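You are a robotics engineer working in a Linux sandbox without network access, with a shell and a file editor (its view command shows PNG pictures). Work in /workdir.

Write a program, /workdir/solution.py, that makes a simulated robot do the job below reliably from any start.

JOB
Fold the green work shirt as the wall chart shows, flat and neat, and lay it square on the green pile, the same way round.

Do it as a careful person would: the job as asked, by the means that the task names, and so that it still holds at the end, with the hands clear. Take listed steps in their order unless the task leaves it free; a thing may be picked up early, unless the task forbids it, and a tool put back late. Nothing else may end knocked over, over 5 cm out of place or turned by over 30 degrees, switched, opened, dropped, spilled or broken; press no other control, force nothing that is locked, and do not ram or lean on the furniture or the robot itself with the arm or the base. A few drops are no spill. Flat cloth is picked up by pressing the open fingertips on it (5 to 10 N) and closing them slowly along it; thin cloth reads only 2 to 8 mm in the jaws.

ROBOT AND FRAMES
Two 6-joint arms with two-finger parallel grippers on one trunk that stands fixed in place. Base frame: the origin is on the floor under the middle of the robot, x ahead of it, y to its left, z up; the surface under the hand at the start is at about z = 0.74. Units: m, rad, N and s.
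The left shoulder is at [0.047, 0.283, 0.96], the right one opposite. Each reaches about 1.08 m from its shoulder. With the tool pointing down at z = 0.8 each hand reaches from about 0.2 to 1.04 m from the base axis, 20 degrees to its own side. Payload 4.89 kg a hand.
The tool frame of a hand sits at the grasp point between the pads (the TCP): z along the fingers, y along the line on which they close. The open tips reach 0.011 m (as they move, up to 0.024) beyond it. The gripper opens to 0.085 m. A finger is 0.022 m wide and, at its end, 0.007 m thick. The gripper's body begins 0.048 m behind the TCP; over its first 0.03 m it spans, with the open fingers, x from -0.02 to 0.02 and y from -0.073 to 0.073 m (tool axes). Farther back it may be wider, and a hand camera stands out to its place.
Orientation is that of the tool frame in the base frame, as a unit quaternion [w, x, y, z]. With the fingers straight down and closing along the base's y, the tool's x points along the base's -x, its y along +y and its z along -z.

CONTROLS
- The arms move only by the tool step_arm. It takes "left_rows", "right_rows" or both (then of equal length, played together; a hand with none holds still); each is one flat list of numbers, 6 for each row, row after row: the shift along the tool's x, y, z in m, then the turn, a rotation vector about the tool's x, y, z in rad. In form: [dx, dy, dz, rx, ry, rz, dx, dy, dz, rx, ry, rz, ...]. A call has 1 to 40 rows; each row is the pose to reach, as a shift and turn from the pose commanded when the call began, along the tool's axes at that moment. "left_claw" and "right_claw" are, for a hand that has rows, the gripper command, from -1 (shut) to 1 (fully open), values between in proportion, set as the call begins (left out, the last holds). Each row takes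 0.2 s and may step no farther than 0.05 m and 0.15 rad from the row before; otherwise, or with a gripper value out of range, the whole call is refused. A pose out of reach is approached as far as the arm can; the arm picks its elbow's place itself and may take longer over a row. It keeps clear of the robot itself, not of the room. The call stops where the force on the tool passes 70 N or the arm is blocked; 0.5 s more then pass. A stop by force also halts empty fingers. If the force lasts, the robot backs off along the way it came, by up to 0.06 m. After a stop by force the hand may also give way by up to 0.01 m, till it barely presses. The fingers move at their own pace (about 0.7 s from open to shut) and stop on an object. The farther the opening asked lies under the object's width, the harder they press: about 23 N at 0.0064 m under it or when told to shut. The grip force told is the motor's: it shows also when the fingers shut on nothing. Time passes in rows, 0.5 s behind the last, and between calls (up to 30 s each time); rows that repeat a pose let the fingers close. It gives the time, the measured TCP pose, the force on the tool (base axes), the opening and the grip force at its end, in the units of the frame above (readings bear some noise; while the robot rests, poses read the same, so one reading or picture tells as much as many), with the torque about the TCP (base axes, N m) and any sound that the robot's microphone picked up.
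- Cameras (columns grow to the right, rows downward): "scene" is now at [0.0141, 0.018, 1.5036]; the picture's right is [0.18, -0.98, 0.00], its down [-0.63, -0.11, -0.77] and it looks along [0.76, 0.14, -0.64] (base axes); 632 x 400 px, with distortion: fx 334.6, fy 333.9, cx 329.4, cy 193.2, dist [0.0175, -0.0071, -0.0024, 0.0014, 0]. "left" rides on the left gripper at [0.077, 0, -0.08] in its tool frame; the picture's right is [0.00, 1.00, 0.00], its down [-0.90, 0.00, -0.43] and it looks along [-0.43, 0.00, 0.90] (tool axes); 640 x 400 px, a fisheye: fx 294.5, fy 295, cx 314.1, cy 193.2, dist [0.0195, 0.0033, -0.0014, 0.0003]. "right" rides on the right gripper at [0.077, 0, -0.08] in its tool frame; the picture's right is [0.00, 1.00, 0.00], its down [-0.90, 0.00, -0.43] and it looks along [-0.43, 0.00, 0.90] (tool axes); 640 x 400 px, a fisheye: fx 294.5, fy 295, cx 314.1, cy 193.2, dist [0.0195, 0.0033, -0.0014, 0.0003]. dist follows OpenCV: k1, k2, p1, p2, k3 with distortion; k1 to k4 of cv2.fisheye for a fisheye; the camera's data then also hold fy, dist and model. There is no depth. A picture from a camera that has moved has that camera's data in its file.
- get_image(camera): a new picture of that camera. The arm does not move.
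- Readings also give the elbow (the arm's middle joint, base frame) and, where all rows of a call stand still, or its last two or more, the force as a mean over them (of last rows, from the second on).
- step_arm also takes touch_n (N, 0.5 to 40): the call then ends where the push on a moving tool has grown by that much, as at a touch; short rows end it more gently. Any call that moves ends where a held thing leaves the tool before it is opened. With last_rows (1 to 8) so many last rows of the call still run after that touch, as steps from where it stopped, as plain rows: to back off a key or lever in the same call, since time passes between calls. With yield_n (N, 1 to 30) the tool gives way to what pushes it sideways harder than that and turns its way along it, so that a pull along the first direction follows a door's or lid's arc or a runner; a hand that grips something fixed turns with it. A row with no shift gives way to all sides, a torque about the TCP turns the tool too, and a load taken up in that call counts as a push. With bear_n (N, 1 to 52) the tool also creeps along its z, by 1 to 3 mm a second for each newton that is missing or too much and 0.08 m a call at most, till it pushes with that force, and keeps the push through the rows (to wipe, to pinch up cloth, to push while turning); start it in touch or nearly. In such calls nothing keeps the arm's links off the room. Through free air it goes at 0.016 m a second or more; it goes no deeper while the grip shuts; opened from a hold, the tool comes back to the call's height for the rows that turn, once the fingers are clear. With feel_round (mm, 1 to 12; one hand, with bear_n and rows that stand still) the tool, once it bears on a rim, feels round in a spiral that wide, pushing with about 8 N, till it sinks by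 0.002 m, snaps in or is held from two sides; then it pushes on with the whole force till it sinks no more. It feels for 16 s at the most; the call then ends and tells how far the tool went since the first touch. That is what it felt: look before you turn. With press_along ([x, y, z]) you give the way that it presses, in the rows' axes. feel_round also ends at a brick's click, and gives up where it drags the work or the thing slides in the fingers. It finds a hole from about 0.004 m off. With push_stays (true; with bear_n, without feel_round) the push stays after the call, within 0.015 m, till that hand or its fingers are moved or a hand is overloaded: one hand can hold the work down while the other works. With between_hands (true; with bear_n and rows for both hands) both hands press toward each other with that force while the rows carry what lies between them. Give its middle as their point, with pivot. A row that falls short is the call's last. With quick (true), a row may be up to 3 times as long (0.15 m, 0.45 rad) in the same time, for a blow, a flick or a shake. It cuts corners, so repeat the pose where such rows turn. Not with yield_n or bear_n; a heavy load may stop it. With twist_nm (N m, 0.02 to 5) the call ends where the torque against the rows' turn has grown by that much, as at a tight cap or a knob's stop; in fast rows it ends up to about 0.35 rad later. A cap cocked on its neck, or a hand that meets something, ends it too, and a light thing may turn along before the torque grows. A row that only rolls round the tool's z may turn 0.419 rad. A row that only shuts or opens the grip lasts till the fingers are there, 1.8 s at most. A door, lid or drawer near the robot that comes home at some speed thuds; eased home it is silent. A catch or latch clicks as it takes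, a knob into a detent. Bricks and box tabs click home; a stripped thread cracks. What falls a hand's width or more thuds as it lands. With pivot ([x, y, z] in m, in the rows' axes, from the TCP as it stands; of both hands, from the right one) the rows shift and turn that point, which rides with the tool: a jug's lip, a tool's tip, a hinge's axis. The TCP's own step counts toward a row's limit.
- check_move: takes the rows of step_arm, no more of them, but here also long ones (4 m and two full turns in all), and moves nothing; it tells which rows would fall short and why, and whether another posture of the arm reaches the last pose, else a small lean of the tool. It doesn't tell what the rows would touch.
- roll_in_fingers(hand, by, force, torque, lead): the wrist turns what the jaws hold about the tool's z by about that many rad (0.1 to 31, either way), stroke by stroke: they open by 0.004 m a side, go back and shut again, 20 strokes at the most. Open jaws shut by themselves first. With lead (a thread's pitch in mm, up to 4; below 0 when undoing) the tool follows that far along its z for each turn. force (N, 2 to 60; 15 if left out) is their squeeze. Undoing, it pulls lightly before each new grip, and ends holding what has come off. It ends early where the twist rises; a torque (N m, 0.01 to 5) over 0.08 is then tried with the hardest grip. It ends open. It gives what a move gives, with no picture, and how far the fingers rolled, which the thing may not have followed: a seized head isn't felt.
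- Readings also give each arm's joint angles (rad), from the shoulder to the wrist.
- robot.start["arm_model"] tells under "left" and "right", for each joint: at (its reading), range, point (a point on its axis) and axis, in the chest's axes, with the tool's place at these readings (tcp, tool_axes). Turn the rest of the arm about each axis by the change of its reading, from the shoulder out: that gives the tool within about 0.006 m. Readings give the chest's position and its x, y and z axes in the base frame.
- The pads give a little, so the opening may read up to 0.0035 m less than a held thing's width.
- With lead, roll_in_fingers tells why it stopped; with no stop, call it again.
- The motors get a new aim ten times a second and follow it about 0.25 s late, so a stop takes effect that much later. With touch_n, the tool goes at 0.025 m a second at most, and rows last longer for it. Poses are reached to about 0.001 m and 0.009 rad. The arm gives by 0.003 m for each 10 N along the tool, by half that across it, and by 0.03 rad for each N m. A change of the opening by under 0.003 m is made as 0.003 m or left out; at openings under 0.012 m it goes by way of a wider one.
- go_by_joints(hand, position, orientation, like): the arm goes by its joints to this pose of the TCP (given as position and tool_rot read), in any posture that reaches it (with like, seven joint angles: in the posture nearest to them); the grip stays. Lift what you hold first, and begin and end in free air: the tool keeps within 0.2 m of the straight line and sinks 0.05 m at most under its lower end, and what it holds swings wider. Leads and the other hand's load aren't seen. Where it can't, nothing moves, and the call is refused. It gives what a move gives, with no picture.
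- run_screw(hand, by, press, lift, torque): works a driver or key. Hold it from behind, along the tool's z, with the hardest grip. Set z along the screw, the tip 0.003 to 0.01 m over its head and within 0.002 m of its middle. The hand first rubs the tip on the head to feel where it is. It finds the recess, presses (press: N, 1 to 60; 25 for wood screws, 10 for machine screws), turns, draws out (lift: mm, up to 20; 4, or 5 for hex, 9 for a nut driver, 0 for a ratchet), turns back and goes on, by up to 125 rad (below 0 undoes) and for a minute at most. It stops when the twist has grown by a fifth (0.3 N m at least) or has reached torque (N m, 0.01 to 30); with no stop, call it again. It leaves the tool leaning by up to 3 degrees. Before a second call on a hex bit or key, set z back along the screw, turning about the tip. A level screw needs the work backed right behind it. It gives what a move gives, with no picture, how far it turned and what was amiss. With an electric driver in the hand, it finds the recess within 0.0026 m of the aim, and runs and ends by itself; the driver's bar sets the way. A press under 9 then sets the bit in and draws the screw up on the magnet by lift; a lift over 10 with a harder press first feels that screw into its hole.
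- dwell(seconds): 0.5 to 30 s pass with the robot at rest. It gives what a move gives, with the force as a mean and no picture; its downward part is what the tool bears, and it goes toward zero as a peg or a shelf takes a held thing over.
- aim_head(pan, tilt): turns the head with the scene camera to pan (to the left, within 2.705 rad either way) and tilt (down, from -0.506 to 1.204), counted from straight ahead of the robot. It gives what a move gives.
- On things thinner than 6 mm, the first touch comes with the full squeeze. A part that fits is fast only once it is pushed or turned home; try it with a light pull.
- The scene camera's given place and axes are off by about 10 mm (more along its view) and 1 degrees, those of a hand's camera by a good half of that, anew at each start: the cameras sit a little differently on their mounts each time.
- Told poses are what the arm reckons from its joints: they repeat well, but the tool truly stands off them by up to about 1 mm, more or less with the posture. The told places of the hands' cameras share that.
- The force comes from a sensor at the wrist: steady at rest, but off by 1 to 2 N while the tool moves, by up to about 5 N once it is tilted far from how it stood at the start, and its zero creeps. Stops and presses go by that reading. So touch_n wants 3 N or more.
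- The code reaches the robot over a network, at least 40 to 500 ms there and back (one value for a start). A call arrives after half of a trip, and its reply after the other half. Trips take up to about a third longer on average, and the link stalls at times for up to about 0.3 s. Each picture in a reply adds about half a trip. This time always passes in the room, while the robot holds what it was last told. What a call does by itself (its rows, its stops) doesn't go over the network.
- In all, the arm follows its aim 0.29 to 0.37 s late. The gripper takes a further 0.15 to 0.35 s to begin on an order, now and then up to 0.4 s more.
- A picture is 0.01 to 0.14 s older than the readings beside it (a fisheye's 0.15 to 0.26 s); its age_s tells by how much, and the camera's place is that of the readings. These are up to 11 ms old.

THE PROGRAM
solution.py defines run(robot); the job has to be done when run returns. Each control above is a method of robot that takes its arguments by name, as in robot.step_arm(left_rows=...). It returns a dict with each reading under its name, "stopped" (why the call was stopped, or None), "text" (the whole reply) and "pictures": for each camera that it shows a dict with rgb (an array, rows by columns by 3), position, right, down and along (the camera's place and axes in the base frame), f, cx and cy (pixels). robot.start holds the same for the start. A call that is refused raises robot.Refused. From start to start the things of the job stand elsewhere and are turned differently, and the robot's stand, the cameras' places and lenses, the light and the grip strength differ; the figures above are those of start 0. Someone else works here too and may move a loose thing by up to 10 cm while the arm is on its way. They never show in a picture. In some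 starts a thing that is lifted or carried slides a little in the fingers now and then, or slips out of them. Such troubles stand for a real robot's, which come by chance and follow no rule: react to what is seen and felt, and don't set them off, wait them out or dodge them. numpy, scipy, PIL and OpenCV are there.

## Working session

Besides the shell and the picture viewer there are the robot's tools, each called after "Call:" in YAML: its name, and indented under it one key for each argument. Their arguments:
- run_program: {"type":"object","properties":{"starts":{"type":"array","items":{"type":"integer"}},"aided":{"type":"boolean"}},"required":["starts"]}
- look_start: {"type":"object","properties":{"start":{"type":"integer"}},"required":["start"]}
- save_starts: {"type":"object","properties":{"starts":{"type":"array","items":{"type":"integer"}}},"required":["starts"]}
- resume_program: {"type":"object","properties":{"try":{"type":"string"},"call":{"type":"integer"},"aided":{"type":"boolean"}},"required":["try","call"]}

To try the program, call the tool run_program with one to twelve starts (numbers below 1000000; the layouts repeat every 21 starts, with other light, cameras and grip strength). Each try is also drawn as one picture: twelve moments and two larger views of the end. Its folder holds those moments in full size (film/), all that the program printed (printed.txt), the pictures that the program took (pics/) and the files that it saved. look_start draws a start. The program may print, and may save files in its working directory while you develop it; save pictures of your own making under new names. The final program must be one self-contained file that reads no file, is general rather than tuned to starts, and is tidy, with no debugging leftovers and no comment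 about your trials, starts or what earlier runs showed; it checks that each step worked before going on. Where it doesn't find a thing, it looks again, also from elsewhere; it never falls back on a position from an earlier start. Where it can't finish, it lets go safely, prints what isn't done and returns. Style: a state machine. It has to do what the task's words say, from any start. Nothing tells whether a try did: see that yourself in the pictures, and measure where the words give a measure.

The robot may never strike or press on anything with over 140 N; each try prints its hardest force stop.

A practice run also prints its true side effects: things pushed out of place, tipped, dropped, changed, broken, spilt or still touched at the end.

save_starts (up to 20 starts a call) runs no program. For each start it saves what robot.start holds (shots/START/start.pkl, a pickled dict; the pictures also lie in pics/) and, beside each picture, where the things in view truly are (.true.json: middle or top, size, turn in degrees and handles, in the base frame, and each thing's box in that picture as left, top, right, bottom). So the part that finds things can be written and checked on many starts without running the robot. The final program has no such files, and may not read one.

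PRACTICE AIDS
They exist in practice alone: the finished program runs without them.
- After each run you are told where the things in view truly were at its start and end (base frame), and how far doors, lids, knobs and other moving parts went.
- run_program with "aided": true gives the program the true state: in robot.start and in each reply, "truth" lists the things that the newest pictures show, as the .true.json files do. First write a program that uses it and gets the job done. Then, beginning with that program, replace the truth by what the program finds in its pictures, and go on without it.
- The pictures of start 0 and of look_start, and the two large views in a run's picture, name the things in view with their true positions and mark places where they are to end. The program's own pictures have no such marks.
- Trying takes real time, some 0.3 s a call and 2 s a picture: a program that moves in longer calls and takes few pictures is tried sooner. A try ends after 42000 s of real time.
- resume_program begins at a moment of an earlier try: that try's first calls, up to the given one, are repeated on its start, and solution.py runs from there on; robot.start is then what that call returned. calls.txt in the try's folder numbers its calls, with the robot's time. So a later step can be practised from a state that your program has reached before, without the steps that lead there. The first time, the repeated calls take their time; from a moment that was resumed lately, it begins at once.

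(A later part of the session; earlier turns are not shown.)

View /workdir/pics/a.png

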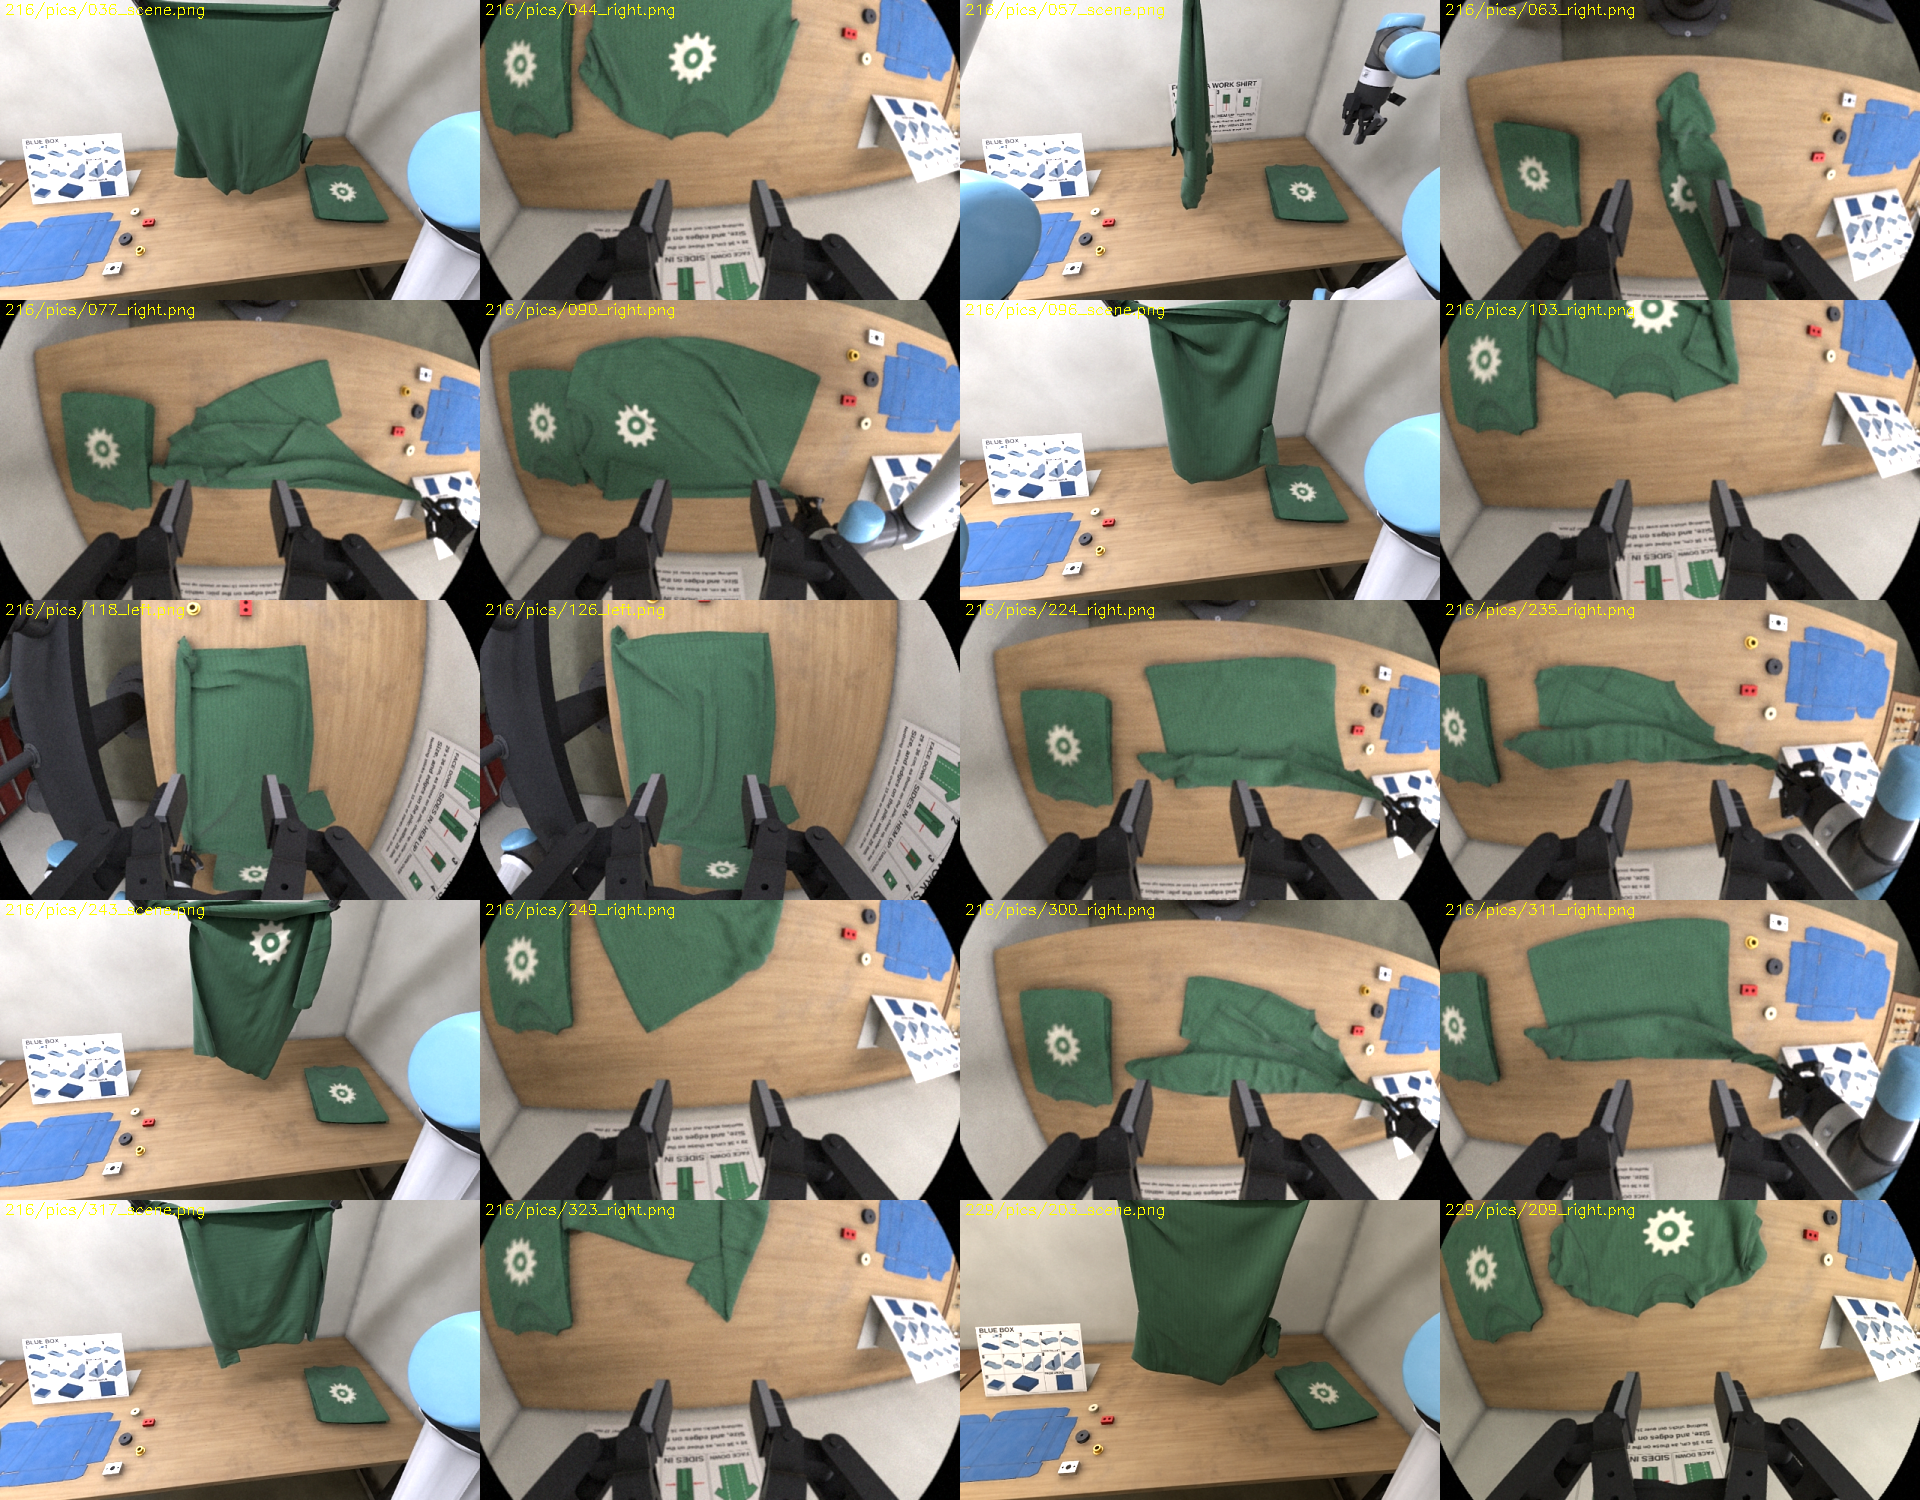

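```bash
cd /workdir; wc -l src/*.py; cat src/s4_states.py
```

```text
    0 src/extra.py
  169 src/s1_geom.py
  377 src/s2_vision.py
  295 src/s3_motion.py
  699 src/s4_states.py
  213 src/s9_debug.py
    2 src/variants.py
 1755 total


# ---------------------------------------------------------------- ways of the hands

QUARTER = np.pi / 2
CORNER_INSET, EDGE_INSET, SIDE_INSET = 0.021, 0.018, 0.028
LAY_SPEED = 0.25
NEAREST_X, LEFTMOST_HEM = 0.3, 0.35

# Where a hand looks from, as (shift, height); the later ones are for a second look.
VIEWPOINTS = (((0.0, 0.0), 0.42), ((-0.05, 0.04), 0.48), ((0.06, -0.03), 0.45))

# The sides: how much more the first is folded in at the hem than at the shoulder, the width aimed at, and the
# length that the second fold's bend takes up at each hand.
FIRST_RISE, STRIP_WIDTH, SIDE_LOSS = 0.052, 0.265, {LEFT: 0.005, RIGHT: 0.035}

# The hem: how high it is lifted, how far that draws the shirt along, how far it is carried over, and by how much
# the hands part to keep it taut.
HEM_LIFT, HEM_DRAWS, HEM_TRAVEL, HEM_SPREAD = 0.27, 0.11, 0.52, 0.023

# Laying the packet on the pile: where its fold lands along the pile, and the hands' way as (distance before its
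# end, height, lean).
FOLD_LANDS = -0.178
TURN_PATH = ((0.345, 0.326, 0.0), (0.275, 0.28, 0.0), (0.183, 0.22, 0.1), (0.097, 0.15, 0.3), (0.035, 0.08, 0.55),
             (0.0, 0.036, 0.7))

# Drawing the collar out: the slack between print and neck that it takes up, and its longest stroke.
COLLAR_SLACK, LONGEST_DRAW = 0.016, 0.036

# Where each side of the shirt is patted flat, as (along, aside) from the pile's middle.
PATS = ((-0.03, 0.11), (-0.095, 0.118), (-0.12, 0.09), (0.035, 0.09), (0.09, 0.1))


def vantage(hand, target, yaw=0.0, height=0.42):
    """An aim from which the hand's camera has a place in the middle of its clear field."""
    base, front = arm_base(hand)[:2], heading(yaw)
    place = base + unit(target - base) * np.clip(span(hand, target), 0.4, 0.76)
    ahead, aside = np.arctan(vec((target - place) @ front + 0.077, (target - place) @ left_of(front)) / (height + 0.1))
    return Aim(above(place, height), yaw, (ahead - 0.21) * front + aside / 2 * left_of(front))


class Hold:
    """Both hands on one edge of the cloth, the left one higher by rise. Its angle points from right to left."""

    def __init__(self, room, width, left_twist, right_twist, rise=0.0):
        self.room, self.width, self.twist = room, width, {LEFT: left_twist, RIGHT: right_twist}
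        self.rise = {LEFT: rise, RIGHT: 0.0}

    def at(self, middle, height, angle=QUARTER, lean=(0.0, 0.0)):
        half = np.sqrt(self.width ** 2 - self.rise[LEFT] ** 2) / 2 * heading(angle)
        places = {hand: middle + SIDE[hand] * half for hand in HANDS}
        return {hand: Aim(above(place, max(height + self.rise[hand], self.room.ground(place) + 0.022)),
                          angle + self.twist[hand], lean) for hand, place in places.items()}

    def lay(self, end, way, length, angle=QUARTER, floor=0.0, lean=0.0, drag=0.04, height=0.022):
        """Stops that lay a hanging sheet out along a way, trailing its lower edge by drag before it stays."""
        flat = length + 0.022 - height
        return [self.at(end - (flat + drag) * way, floor + length + 0.03, angle),
                self.at(end - (flat - 0.05) * way, floor + length - 0.03, angle),
                self.at(end - 0.4 * flat * way, floor + height + 0.44 * flat, angle),
                self.at(end - 0.05 * way, floor + height + 0.04, angle, -0.7 * lean * way),
                self.at(end, floor + height, angle, -lean * way)]


def fold_arc(room, grip, way, travel, top, end_height, lean):
    """Aims that carry a pinched edge over a fold, a given distance along a way."""
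    aims = []
    for share in np.linspace(0, 1, 7)[1:]:
        place = grip.position[:2] + way * travel / 2 * (1 - np.cos(np.pi * share))
        height = max(room.ground(place) + end_height, top * travel * np.sin(np.pi * share))
        aims.append(Aim(above(place, height), grip.yaw, -lean * way * share ** 1.5))
    return aims


# ---------------------------------------------------------------- the job

MOST_FAILURES, MOST_TIME = 6, 600


class Job:
    """The state machine. Each state is a method that returns the next one, or None when all is done."""

    def __init__(self, robot):
        self.robot, self.room, self.eyes = robot, Room(), Eyes(robot)
        self.arms = Arms(robot, self.room)
        self.shirt_at, self.packet, self.fold_to_shoulders = None, None, None
        self.pile_home, self.pile_top = None, None
        self.keeper, self.slides, self.failures = LEFT, 0, 0
        self.done, self.after_return, self.has_looked, self.viewpoint = False, None, False, 0

    def run(self, state):
        while state:
            self.has_looked = False
            try:
                state, self.viewpoint = state(), 0
            except (Trouble, Unlike, self.robot.Refused) as problem:
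                print(f'{state.__name__}: {problem}')
                if isinstance(problem, Unlike) and self.has_looked and self.viewpoint + 1 < len(VIEWPOINTS):
                    self.viewpoint += 1
                else:
                    self.failures, self.viewpoint = self.failures + 1, 0
                    state = self.recovery(state, problem)
        print('Done: the shirt lies folded on the pile.' if self.done else 'Not done: folding the shirt onto the pile.')
        if self.pile_is_away():
            print('Not done: putting the pile back in its place.')

    # -- helpers

    def spot(self, point, inward, inset, height=0.003, near=0.0):
        """A pinch at an inset from a tip or an edge, closing across the way into the cloth; deeper after a miss."""
        return Aim(above(point + (inset + 0.005 * self.arms.misses) * inward, height),
                   near + wrap(angle_of(inward) - near), level=True)

    def hanging(self, top, kind):
        """The depths under a point at which the head's camera sees a kind of surface, one for each small patch."""
        view, window = self.eyes.view('scene'), cells((-0.12, 0.1), (0.12, top[2] - TABLE), 0.005)
        points = (top + np.dstack([0 * window[..., 0], window * [1, -1]])).astype('f4')
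        return window[opened(cv2.remap(view.kinds, *view.pixels(points), cv2.INTER_NEAREST) == kind, 1), 1]

    def look(self, targets, inward=0.0):
        """Views of a place by each of these hands, turned inward by an angle; they first let go of what they hold."""
        self.has_looked, (shift, height) = True, VIEWPOINTS[self.viewpoint]
        stop = {hand: vantage(hand, target + shift, -SIDE[hand] * inward, height) for hand, target in targets.items()}
        if any(hand in self.arms.shut or self.arms.height(hand) < 0.15 for hand in stop):
            self.arms.let_go(list(stop), [stop])
        else:
            self.arms.half_turns.update(dict.fromkeys(stop, 0.0))
            self.arms.move([stop], rest=2, opening=PINCH_OPENING)
        return [self.eyes.view(hand) for hand in stop]

    def inspect(self):
        """The shirt's shape where it was last known to lie, seen by both hands."""
        views = self.look({hand: self.shirt_at + [0.0, 0.17 * SIDE[hand]] for hand in HANDS}, QUARTER)
        shape = Shape(views, self.room)
        self.shirt_at = shape.middle
        return shape

    def middle_of_strip(self):
        room = self.room
        return vec(max(room.front + 0.3, 0.55), np.clip(-0.06, room.right() + 0.17, room.left - 0.3))

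    def hem_hold(self, width=0.42):
        return Hold(self.room, width, -0.75 * np.pi, -0.25 * np.pi)

    # -- states

    def survey(self):
        """Calibrate the hand cameras and find the table, the pile and the shirt."""
        room, views = self.room, [self.eyes.first[hand] for hand in HANDS]
        for aside in (0.0, -0.08, 0.08):
            for stop in ({LEFT: Aim((0.46, 0.24 + aside, 1.16), 0.0, (-0.22, 0.0)),
                          RIGHT: Aim((0.52, -0.3 + aside, 1.18), 0.0, (-0.05, -0.1))},
                         {LEFT: Aim((0.6, 0.2 + aside, 1.12), -1.5),
                          RIGHT: Aim((0.6, -0.26 + aside, 1.12), 1.5, (0.0, -0.15))}):
                self.arms.move([stop], rest=3)
                views += [self.eyes.view(hand) for hand in HANDS]
            if calibrate(views, self.eyes.mounts) and find_room(views, room):
                room.pile = find_pile(views, cells((room.front, room.wall), (room.back, 0.3)))
            if room.pile:
                break
        else:
            raise Unlike('the pile is not in sight')
        find_clutter(views, room)
        self.shirt_at = Shape(views, room).middle
        self.robot.aim_head(pan=angle_of(self.middle_of_strip()), tilt=0.62)
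        return self.take_heap

    def doubled_hold(self):
        """The hold in which the shirt hangs doubled, and the stop at which it is stretched."""
        hold = Hold(self.room, 0.5, -1.1 * np.pi, 0.0)
        return hold, hold.at(vec(max(self.room.front + 0.18, 0.46), self.middle_of_strip()[1] + 0.03), 0.54)

    def take_heap(self):
        """The right hand takes the chest by its print, and the left hand the hem corner farthest from it."""
        shape = self.inspect()
        gear = shape.find_print(0.025)
        expect(gear is not None, 'the print does not show')
        tip, inward = shape.tip(lambda points: np.linalg.norm(points - gear.middle, axis=1), 0.03)
        away = unit(gear.middle - tip)
        rim = shape.tip(lambda points: points @ away)[0] - gear.middle
        chest = gear.middle + (rim / 2 if norm(rim) < 0.08 else 0.0)
        hang = self.doubled_hold()[1]
        corner = self.spot(tip - 0.008 * left_of(inward), heading(angle_of(inward) - 0.1), 0.015, 0.004, near=-1.0)
        self.arms.pinch({LEFT: corner, RIGHT: self.spot(chest, -away, 0.0, 0.012, near=2.0)},
                        [hang, {**hang, LEFT: self.hem_hold().at(self.middle_of_strip(), 0.7)[LEFT]}], 0.036)
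        return self.lay_half_folded

    def lay_doubled(self, least):
        """Stretch the shirt between the hands and lay it down, what hangs lowest nearest to the robot."""
        arms, room, (hold, hang) = self.arms, self.room, self.doubled_hold()
        low = min(arms.height(hand) for hand in HANDS)
        arms.move([{hand: arms.here(hand).shifted(0, 0, max(low + 0.15 - arms.height(hand), 0)) for hand in HANDS},
                   hang], 0.4, rest=2)
        hold.width = arms.stretch(0.82) - 0.005
        expect(hold.width > least, 'the hands do not hold the right places')
        y, height = (min(room.left - 0.09, 0.25), 0.022) if hold.width < 0.635 else (room.left + 0.03, 0.18)
        x = min(max(room.front + 0.08, 0.36) + 0.49 - height, farthest_x(LEFT, y, 1.0))
        arms.move(hold.lay(vec(x, y - hold.width / 2), vec(1.0, 0.0), 0.43, height=height), LAY_SPEED)

    def lay_half_folded(self):
        """Stretched from a hem corner to the chest or the collar, the shirt hangs with its other hem corner lowest."""
        self.lay_doubled(0.52)
        return self.take_second_corner

    def take_second_corner(self):
        arms, held = self.arms, self.arms.place(LEFT)
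        shape = Shape(self.look({RIGHT: held + [arms.height(LEFT) - 0.32, -0.25]}), self.room)
        tip, inward = shape.tip(lambda points: points @ heading(0.9 * np.pi))
        expect(0.35 < norm(tip - held) + arms.height(LEFT) < 0.56, 'the second hem corner has not come out')
        arms.pinch({RIGHT: self.spot(tip, inward, CORNER_INSET)}, [self.hem_hold().at(self.middle_of_strip(), 0.7)])
        return self.hang_by_hem

    def hang_by_hem(self):
        """Hung by both hem corners the shirt falls open; it is then laid chest up, hem toward the robot."""
        arms, hold, middle = self.arms, self.hem_hold(), self.middle_of_strip()
        line = arms.place(LEFT) - arms.place(RIGHT)
        between = (arms.place(LEFT) + arms.place(RIGHT)) / 2
        hold.width = min(hold.width, norm(line))
        lifted = hold.at((between + middle) / 2, 0.45, QUARTER + wrap(angle_of(line) - QUARTER) / 2)
        hold.width = 0.41
        arms.move([{hand: arms.here(hand).shifted(0, 0, 0.15) for hand in HANDS}, lifted, hold.at(middle, 0.76)],
                  0.4, rest=2)
        hold.width = arms.stretch(0.53)
        expect(0.4 < hold.width < 0.497, 'the hands do not hold the two hem corners')
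        hold.width -= 0.005
        pale = self.hanging((arms.position[LEFT] + arms.position[RIGHT]) / 2, PALE)
        if (abs(pale - PRINT_AT - 0.02) < 0.1).sum() > 64:
            return self.swap_hands
        stops = hold.lay(vec(NEAREST_X, middle[1]), vec(-1.0, 0.0), COLLAR_AT, drag=0.06, height=0.14)
        arms.move(stops[:1], 0.35)
        arms.move(stops[1:], LAY_SPEED)
        return self.take_shoulder

    def side_hold(self, width=0.58):
        """The hold by a hem corner and its shoulder, and where the hands' middle ends laying the shirt."""
        end = vec(max(self.room.front + 0.08, 0.39), min(self.room.left - 0.04, LEFTMOST_HEM) - width / 2)
        return Hold(self.room, width, -np.pi, 0.0, FIRST_RISE), end

    def take_shoulder(self):
        """The right hand moves from its corner to where the first side fold meets the shoulder."""
        arms, hem = self.arms, self.arms.place(LEFT)
        shape = Shape(self.look({RIGHT: hem + [0.46, -0.2]}), self.room)
        gear = shape.find_print(CLOTH_HEIGHT)
        expect(gear is not None, 'the chest does not show')
        up = heading(0.0 if gear.spin is None else gear.angle_near(0.0))
        left = left_of(up)
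        collar = shape.tip(lambda points: points @ (up + 0.15 * left) - ((points - gear.middle) @ left < 0.0))[0]
        rim = shape.outline[shape.free & ((shape.outline - collar) @ left > 0.02)]
        rim = rim[abs(np.linalg.norm(rim - collar, axis=1) - COLLAR_TO_FOLD) < 0.003]
        expect(len(rim) and norm(collar - gear.middle - (COLLAR_AT - PRINT_AT) * up - 0.07 * left) < 0.06,
               'the shoulder does not lie open')
        grip = self.spot(rim[np.argmax(rim @ up)], -up, EDGE_INSET, near=np.pi)
        hold, end = self.side_hold()
        stops = hold.lay(end, vec(-1.0, 0.0), 0.5)
        arms.pinch({RIGHT: grip}, [stops[0], stops[-1]])
        return self.lay_face_down

    def lay_face_down(self):
        """Hung by hem corner and shoulder, the shirt is laid chest down, and that side is folded in."""
        arms, (hold, end) = self.arms, self.side_hold()
        line = arms.place(LEFT) - arms.place(RIGHT)
        between, angle = (arms.place(LEFT) + arms.place(RIGHT)) / 2, np.pi + wrap(angle_of(line) - np.pi)
        hold.width = min(norm(line), 0.57)
        goal = vec(self.middle_of_strip()[0] + 0.08, end[1] - 0.01)
        arms.move([hold.at(between + (goal - between) * share, height, angle + (QUARTER - angle) * share)
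                   for share, height in ((0.0, 0.12), (0.25, 0.38), (0.6, 0.54), (1.0, 0.56))], 0.4, rest=2)
        hold, end = self.side_hold(arms.stretch(0.71) - 0.01)
        expect(0.57 < hold.width < 0.68, 'the hands do not hold hem corner and shoulder')
< truncated lines 278-427 >
...es across the packet's folded edge, at an inset from its sides, and the hold that they make."""
        packet = self.packet
        grips = {hand: self.spot(packet.at(-packet.length / 2, -SIDE[hand] * (packet.width / 2 - inset)), packet.along,
                                 0.012, 0.01, near=-QUARTER).turned(SIDE[hand] * QUARTER) for hand in HANDS}
        return grips, Hold(self.room, packet.width - 2 * inset, -np.pi, -2 * np.pi)

    def make_room(self):
        """The packet is drawn to the left by its folded edge."""
        packet, (grips, hold) = self.packet, self.folded_edge(0.04)
        start, lack = packet.at(0.012 - packet.length / 2, 0.0), self.lack_of_room()
        stops = [hold.at(start, 0.03, packet.angle + 3 * QUARTER),
                 hold.at(start + [0.0, lack - 0.015], 0.024, np.pi, (0.0, -0.5))]
        self.arms.pinch(grips, stops[1:])
        self.arms.move(stops, 0.2)
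        self.arms.plan_stroke((vec(0.0, 0.04, 0.008), 1.0))
        self.shirt_at = packet.middle + [0.0, lack]
        return self.measure_packet

    def slide_pile(self, shift, lean):
        """The right hand's open fingers push the pile square to one side, as far as the shift goes that way."""
        arms, pile, home = self.arms, self.room.pile, self.pile_home
        expect(self.slides < 8, 'the pile does not go where it is pushed')
        self.slides += 1
        way, size = max(((sign * way, size) for way, size in ((home.along, home.length), (home.across, home.width))
                         for sign in (-1, 1)), key=lambda side: side[0] @ shift)
        touch, travel = pile.middle - (size / 2 + FINGER_WIDTH / 2) * way, float(way @ shift)
        low = 0.011 - TIP_TRAVEL - lean * FINGER_WIDTH / 2

        def at(distance, height=low):
            return {RIGHT: Aim(above(touch + distance * way, height), angle_of(way), lean * way, level=True)}
        arms.move([self.aside(LEFT)])
        _, short, arms.half_turns = arms.choose_half_turns([at(-0.02), at(travel)])
        expect(short < 0.02, 'the side of the pile is out of reach')
        arms.move([at(0.0, 0.16), at(-0.02, 0.07), at(-0.02)], 0.35, opening=FULL_OPENING)
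        self.room.pile = pile.following(Print(pile.gear.middle + travel * way, pile.gear.height, pile.gear.spin))
        arms.move([at(distance) for distance in np.linspace(0, travel, 2 + int(travel / 0.06))], 0.1)
        arms.move([at(travel - 0.02, 0.004), at(travel - 0.03, 0.16)], 0.25, opening=FULL_OPENING)

    def fetch_pile(self):
        self.pile_home = self.pile_home or self.room.pile
        self.slide_pile(self.shift_into_reach(), 0.0)
        return self.measure_packet

    def turn_over(self):
        """Lifted by shoulders and hem together, the packet is laid on the pile chest up, its fold first."""
        arms, pile, packet = self.arms, self.room.pile, self.packet
        bite = np.clip(2 * self.fold_to_shoulders - COLLAR_AT + 0.041, 0.06, 0.09)
        opening, hanging = min(bite + 0.002, FULL_OPENING), self.fold_to_shoulders - bite
        start, half = packet.at(hanging + opening / 2 - packet.length / 2, 0.0), packet.width / 2 - SIDE_INSET
        grips = {hand: Aim(above(start - SIDE[hand] * half * packet.across, 0.005), packet.angle + QUARTER,
                           -0.1 * packet.along, level=True) for hand in HANDS}
        hold, angle = Hold(self.room, 2 * half + 0.005, -np.pi, -np.pi), packet.angle + 3 * QUARTER
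        self.pile_top = pile.gear.height
        down = [hold.at(pile.at(FOLD_LANDS + hanging - back, 0.0), self.pile_top + height, pile.angle + QUARTER,
                        -lean * pile.along) for back, height, lean in TURN_PATH]
        over = start - 0.26 * packet.along
        lift = [hold.at(start - 0.03 * packet.along, 0.12, angle), hold.at(over, 0.39, angle),
                hold.at((over + pile.at(-0.18, 0.0)) / 2, 0.4, (angle + pile.angle + QUARTER) / 2), down[0]]
        arms.pinch(grips, [lift[1], down[0], down[-1]], opening, thinnest=0.004)
        arms.move(lift, 0.3, rest=2)
        arms.move(down[1:], 0.2)
        arms.plan_stroke((np.r_[(bite + 0.006) * pile.along, -0.012], 0.0))
        return self.draw_collar

    def print_on_pile(self):
        """The print of the shirt that lies on the pile, and the views of it."""
        pile, views = self.room.pile, self.look_at_pile()
        gear = find_print(views, cells(pile.middle - 0.3, pile.middle + 0.3), self.pile_top + 0.02)
        expect(gear and gear.spin is not None, 'the chest does not lie flat on top')
        return gear, views

    def draw_collar(self):
        """Set on the neck, the fingertips slide it over the pile's collar, which gives the shirt its full length."""
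        arms, pile, (gear, _) = self.arms, self.room.pile, self.print_on_pile()
        along = heading(gear.angle_near(pile.angle))
        neck = gear.middle + PRINT_TO_NECK * along
        goal = pile.gear.middle + (PRINT_TO_NECK + COLLAR_SLACK) * pile.along
        shift = np.clip(pile.local(goal) - pile.local(neck), [0.0, -0.02], [LONGEST_DRAW, 0.02])
        if shift[0] > 0.008:
            spot = Aim(above(neck - EDGE_INSET * along, self.pile_top + 0.008), pile.angle, level=True)
            arms.set_down({RIGHT: spot}, opening=0.07)
            arms.press([RIGHT], 5.0, 6, pile.at(*shift) - pile.middle)
            arms.lift(RIGHT, 0.12)
        return self.check

    def look_at_pile(self):
        middle = self.room.pile.middle
        return self.look({LEFT: middle + [-0.05, 0.3], RIGHT: middle})

    def square_print(self):
        """The shirt's print. It must lie flat and in its place on top of the pile, and no cloth may hang out."""
        pile, (gear, views) = self.room.pile, self.print_on_pile()
        grid = cells(pile.middle - 0.3, pile.middle + 0.3)
        on_table = (grid[..., 0] > self.room.front + 0.025) & (grid[..., 1] > self.room.wall + 0.025)
        plans = plans_around(Box(pile.middle, pile.angle, pile.length, pile.width, gear), views, grid, 0.03)
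        out = opened((plans == GREEN).any(0) & ~(plans == BARE).any(0), 2) & on_table
        off = pile.local(gear.middle) - [PRINT_OFF_MIDDLE, 0.0]
        expect(abs(off).max() < 0.04 and out.sum() * CELL ** 2 < 0.0015, 'the shirt does not lie square on the pile')
        return gear

    def check(self):
        """From here on the shirt is the top of the pile."""
        self.room.pile.gear = self.square_print()
        self.done, self.after_return = True, self.smooth_chest
        return self.return_pile

    def pile_is_away(self):
        return self.pile_home is not None and norm(self.pile_home.middle - self.room.pile.middle) > 0.018

    def return_pile(self):
        """If the pile has been slid, it goes back to its place."""
        if not self.pile_is_away():
            return self.after_return
        self.slide_pile(self.pile_home.middle - self.room.pile.middle, 0.25)
        self.find_pile_again(self.look_at_pile())
        return self.return_pile

    def smooth_chest(self):
        """The shirt is springy where its sides lie doubled, so it is patted flat there."""
        pile = self.room.pile
        self.arms.move([self.aside(LEFT)])
        self.arms.pat(RIGHT, [Aim(above(pile.at(along, side * aside), self.pile_top + 0.013), pile.angle + QUARTER,
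                                  level=True) for side in (1, -1) for along, aside in PATS])
        return self.look_over

    def look_over(self):
        self.done = False
        self.square_print()
        self.done = True

    # -- when something goes wrong

    def recovery(self, state, problem):
        """The state to go on with after a problem."""
        arms, held = self.arms, [hand for hand in HANDS if self.arms.holds(hand)]
        arms.strokes.clear()
        if state == self.survey or self.failures > MOST_FAILURES + 2:
            return None
        if self.failures > MOST_FAILURES or state == self.clear_up:
            return self.give_up
        if state in (self.make_room, self.fetch_pile, self.turn_over):
            state = self.measure_packet
        if state == self.draw_collar:
            state = self.check
        if state == self.smooth_chest:
            return self.look_over
        if isinstance(problem, Missed) and arms.misses <= 2:
            return state
        if not isinstance(problem, Unlike) and not arms.shut and state in (
                self.fold_second_side, self.fold_hem_up, self.measure_packet, self.check, self.return_pile,
                self.look_over):
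            return state
        arms.misses = 0
        if state in (self.return_pile, self.look_over):
            return None
        if arms.state['time'] > MOST_TIME:
            return self.give_up
        if state == self.check or self.pile_is_away():
            self.after_return = self.take_packet if state == self.check else self.take_any
            return self.clear_up
        if not held or state in (self.take_heap, self.take_any, self.take_second_corner):
            self.shirt_at = self.middle_of_strip()
            return self.take_any
        if RIGHT in held and state in (self.hang_by_hem, self.swap_hands, self.fold_hem_up):
            return self.hand_over
        if state != self.lay_diagonal or self.keeper not in held:
            self.keeper = held[0]
        return self.take_tail

    def aside(self, hand):
        """A stop that takes a hand out of the other's way."""
        return {hand: Aim(above((0.5, self.middle_of_strip()[1] + 0.42 * SIDE[hand]), 0.42), -SIDE[hand] * QUARTER)}

    def hang_from(self, hand):
        """The other hand lets go, and the shirt is hung from this one alone."""
        arms = self.arms
        arms.let_go([OTHER[hand]], [self.aside(OTHER[hand])])
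        lifted = arms.here(hand).shifted(0, 0, max(0.3 - arms.height(hand), 0))
        arms.move([{hand: lifted}, self.hung(hand)], 0.4, rest=2)

    def hung(self, hand):
        return {hand: Aim(above(self.middle_of_strip() + [0.0, 0.04 * SIDE[hand]], 0.82), -SIDE[hand] * QUARTER)}

    def put_down(self, hand):
        """Lay the shirt down in the free strip, the held point at its near left."""
        self.hang_from(hand)
        middle = self.shirt_at = self.middle_of_strip()
        way = (((0.15, -0.02), 0.75), ((0.1, 0.0), 0.3), ((-0.18, 0.1), 0.03))
        self.arms.move([{hand: Aim(above(middle + shift, height), -SIDE[hand] * QUARTER)} for shift, height in way],
                       LAY_SPEED)

    def hand_over(self):
        """The right hand lays its hem corner down for the left hand to take."""
        self.put_down(RIGHT)
        return self.take_any

    def take_any(self):
        """Begin afresh: the left hand takes the shirt by the tip that points its way."""
        shape, nearest = self.inspect(), max(self.room.front + 0.015, 0.25)
        tip, inward = shape.tip(lambda points: points @ heading(0.87 * np.pi) - (points[:, 0] < nearest), 0.03)
        self.arms.move([self.aside(RIGHT)])
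        self.arms.pinch({LEFT: self.spot(tip, inward, CORNER_INSET, 0.005, near=-1.0)},
                        [self.hung(LEFT), {LEFT: self.hem_hold().at(self.middle_of_strip(), 0.7)[LEFT]}])
        self.keeper = LEFT
        return self.take_tail

    def take_packet(self):
        """Begin afresh with a badly folded shirt that lies on or next to the pile."""
        pile = self.room.pile
        chest = self.spot(pile.at(0.04, 0.03), vec(0.0, 1.0), 0.0, pile.gear.height + 0.012)
        self.arms.move([self.aside(LEFT)])
        self.arms.pinch({RIGHT: chest}, [self.hung(RIGHT)])
        self.keeper = RIGHT
        return self.take_tail

    def take_tail(self):
        """What hangs lowest from one hand is a hem corner or a sleeve: it is trailed out on the table."""
        arms, hand = self.arms, self.keeper
        expect(arms.state['time'] < MOST_TIME, 'the shirt does not come open')
        self.hang_from(hand)
        length = self.hanging(arms.position[hand], GREEN).max(initial=0.4)
        start = vec(max(self.room.front + 0.04, 0.36), self.middle_of_strip()[1] - 0.04 * SIDE[hand])
        end = start + [0.34, 0.17 * SIDE[hand]]
        arms.move([{hand: Aim(above(start, min(length + 0.03, 0.8)), -SIDE[hand] * QUARTER)}], 0.35)
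        arms.move([{hand: Aim(above(end, length - 0.27), -SIDE[hand] * QUARTER)}], LAY_SPEED)
        return self.pinch_tail

    def pinch_tail(self):
        """The free hand takes the tail. After two rounds the hands hold a hem corner and the opposite sleeve."""
        arms, hand, kept = self.arms, OTHER[self.keeper], self.arms.place(self.keeper)
        way = unit(vec(-2.0, SIDE[hand]))
        tip, inward = Shape(self.look({hand: kept + 0.33 * way}), self.room).tip(lambda points: points @ way)
        long = arms.height(self.keeper) > 0.39
        arms.pinch({hand: self.spot(tip, inward, CORNER_INSET, 0.004, near=-SIDE[hand])},
                   [self.doubled_hold()[1] if long else self.hung(hand)])
        self.keeper = hand
        return self.lay_diagonal if long else self.take_tail

    def lay_diagonal(self):
        self.lay_doubled(0.68)
        return self.take_collar

    def take_collar(self):
        """With the diagonal laid down, the tip on the near right is the collar, if the left hand has the hem."""
        arms = self.arms
        shape = Shape(self.look({RIGHT: arms.place(LEFT) + [-0.22, -0.5]}), self.room)
        tip, inward = shape.tip(lambda points: points @ heading(-0.886 * np.pi))
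        arms.pinch({RIGHT: self.spot(tip, inward, CORNER_INSET, 0.004, near=1.0)}, [self.doubled_hold()[1]])
        return self.lay_half_folded

    def swap_hands(self):
        """The chest faces the robot: the hem is laid down lengthwise, so that the hands can change corners."""
        hold, middle = self.hem_hold(), self.middle_of_strip()
        self.shirt_at = middle = vec(max(self.room.front + 0.29, 0.56), middle[1])
        self.arms.move([hold.at(middle + [0.0, -0.05], 0.7, 0.0)], 0.3)
        self.arms.move([hold.at(middle + [0.0, -0.07], 0.24, 0.0), hold.at(middle + [0.0, 0.15], 0.03, 0.0)], LAY_SPEED)
        return self.take_hem

    def take_hem(self):
        shape = self.inspect()
        self.arms.pinch({hand: self.spot(*shape.tip(lambda points: points @ vec(-0.6 * SIDE[hand], 1.0)), CORNER_INSET,
                                         near=-1.0 if hand == LEFT else 4.0) for hand in HANDS},
                        [self.hem_hold().at(self.middle_of_strip(), 0.7)])
        return self.hang_by_hem

    def clear_up(self):
        """Set down what is held and take the hands away."""
        for hand in HANDS:
            if self.arms.holds(hand) and self.arms.height(hand) > 0.1:
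                self.put_down(hand)
                break
        self.arms.let_go(HANDS)
        return self.return_pile

    def give_up(self):
        self.after_return = None
        return self.clear_up


def run(robot):
    job = Job(robot)
    job.run(job.survey)
```

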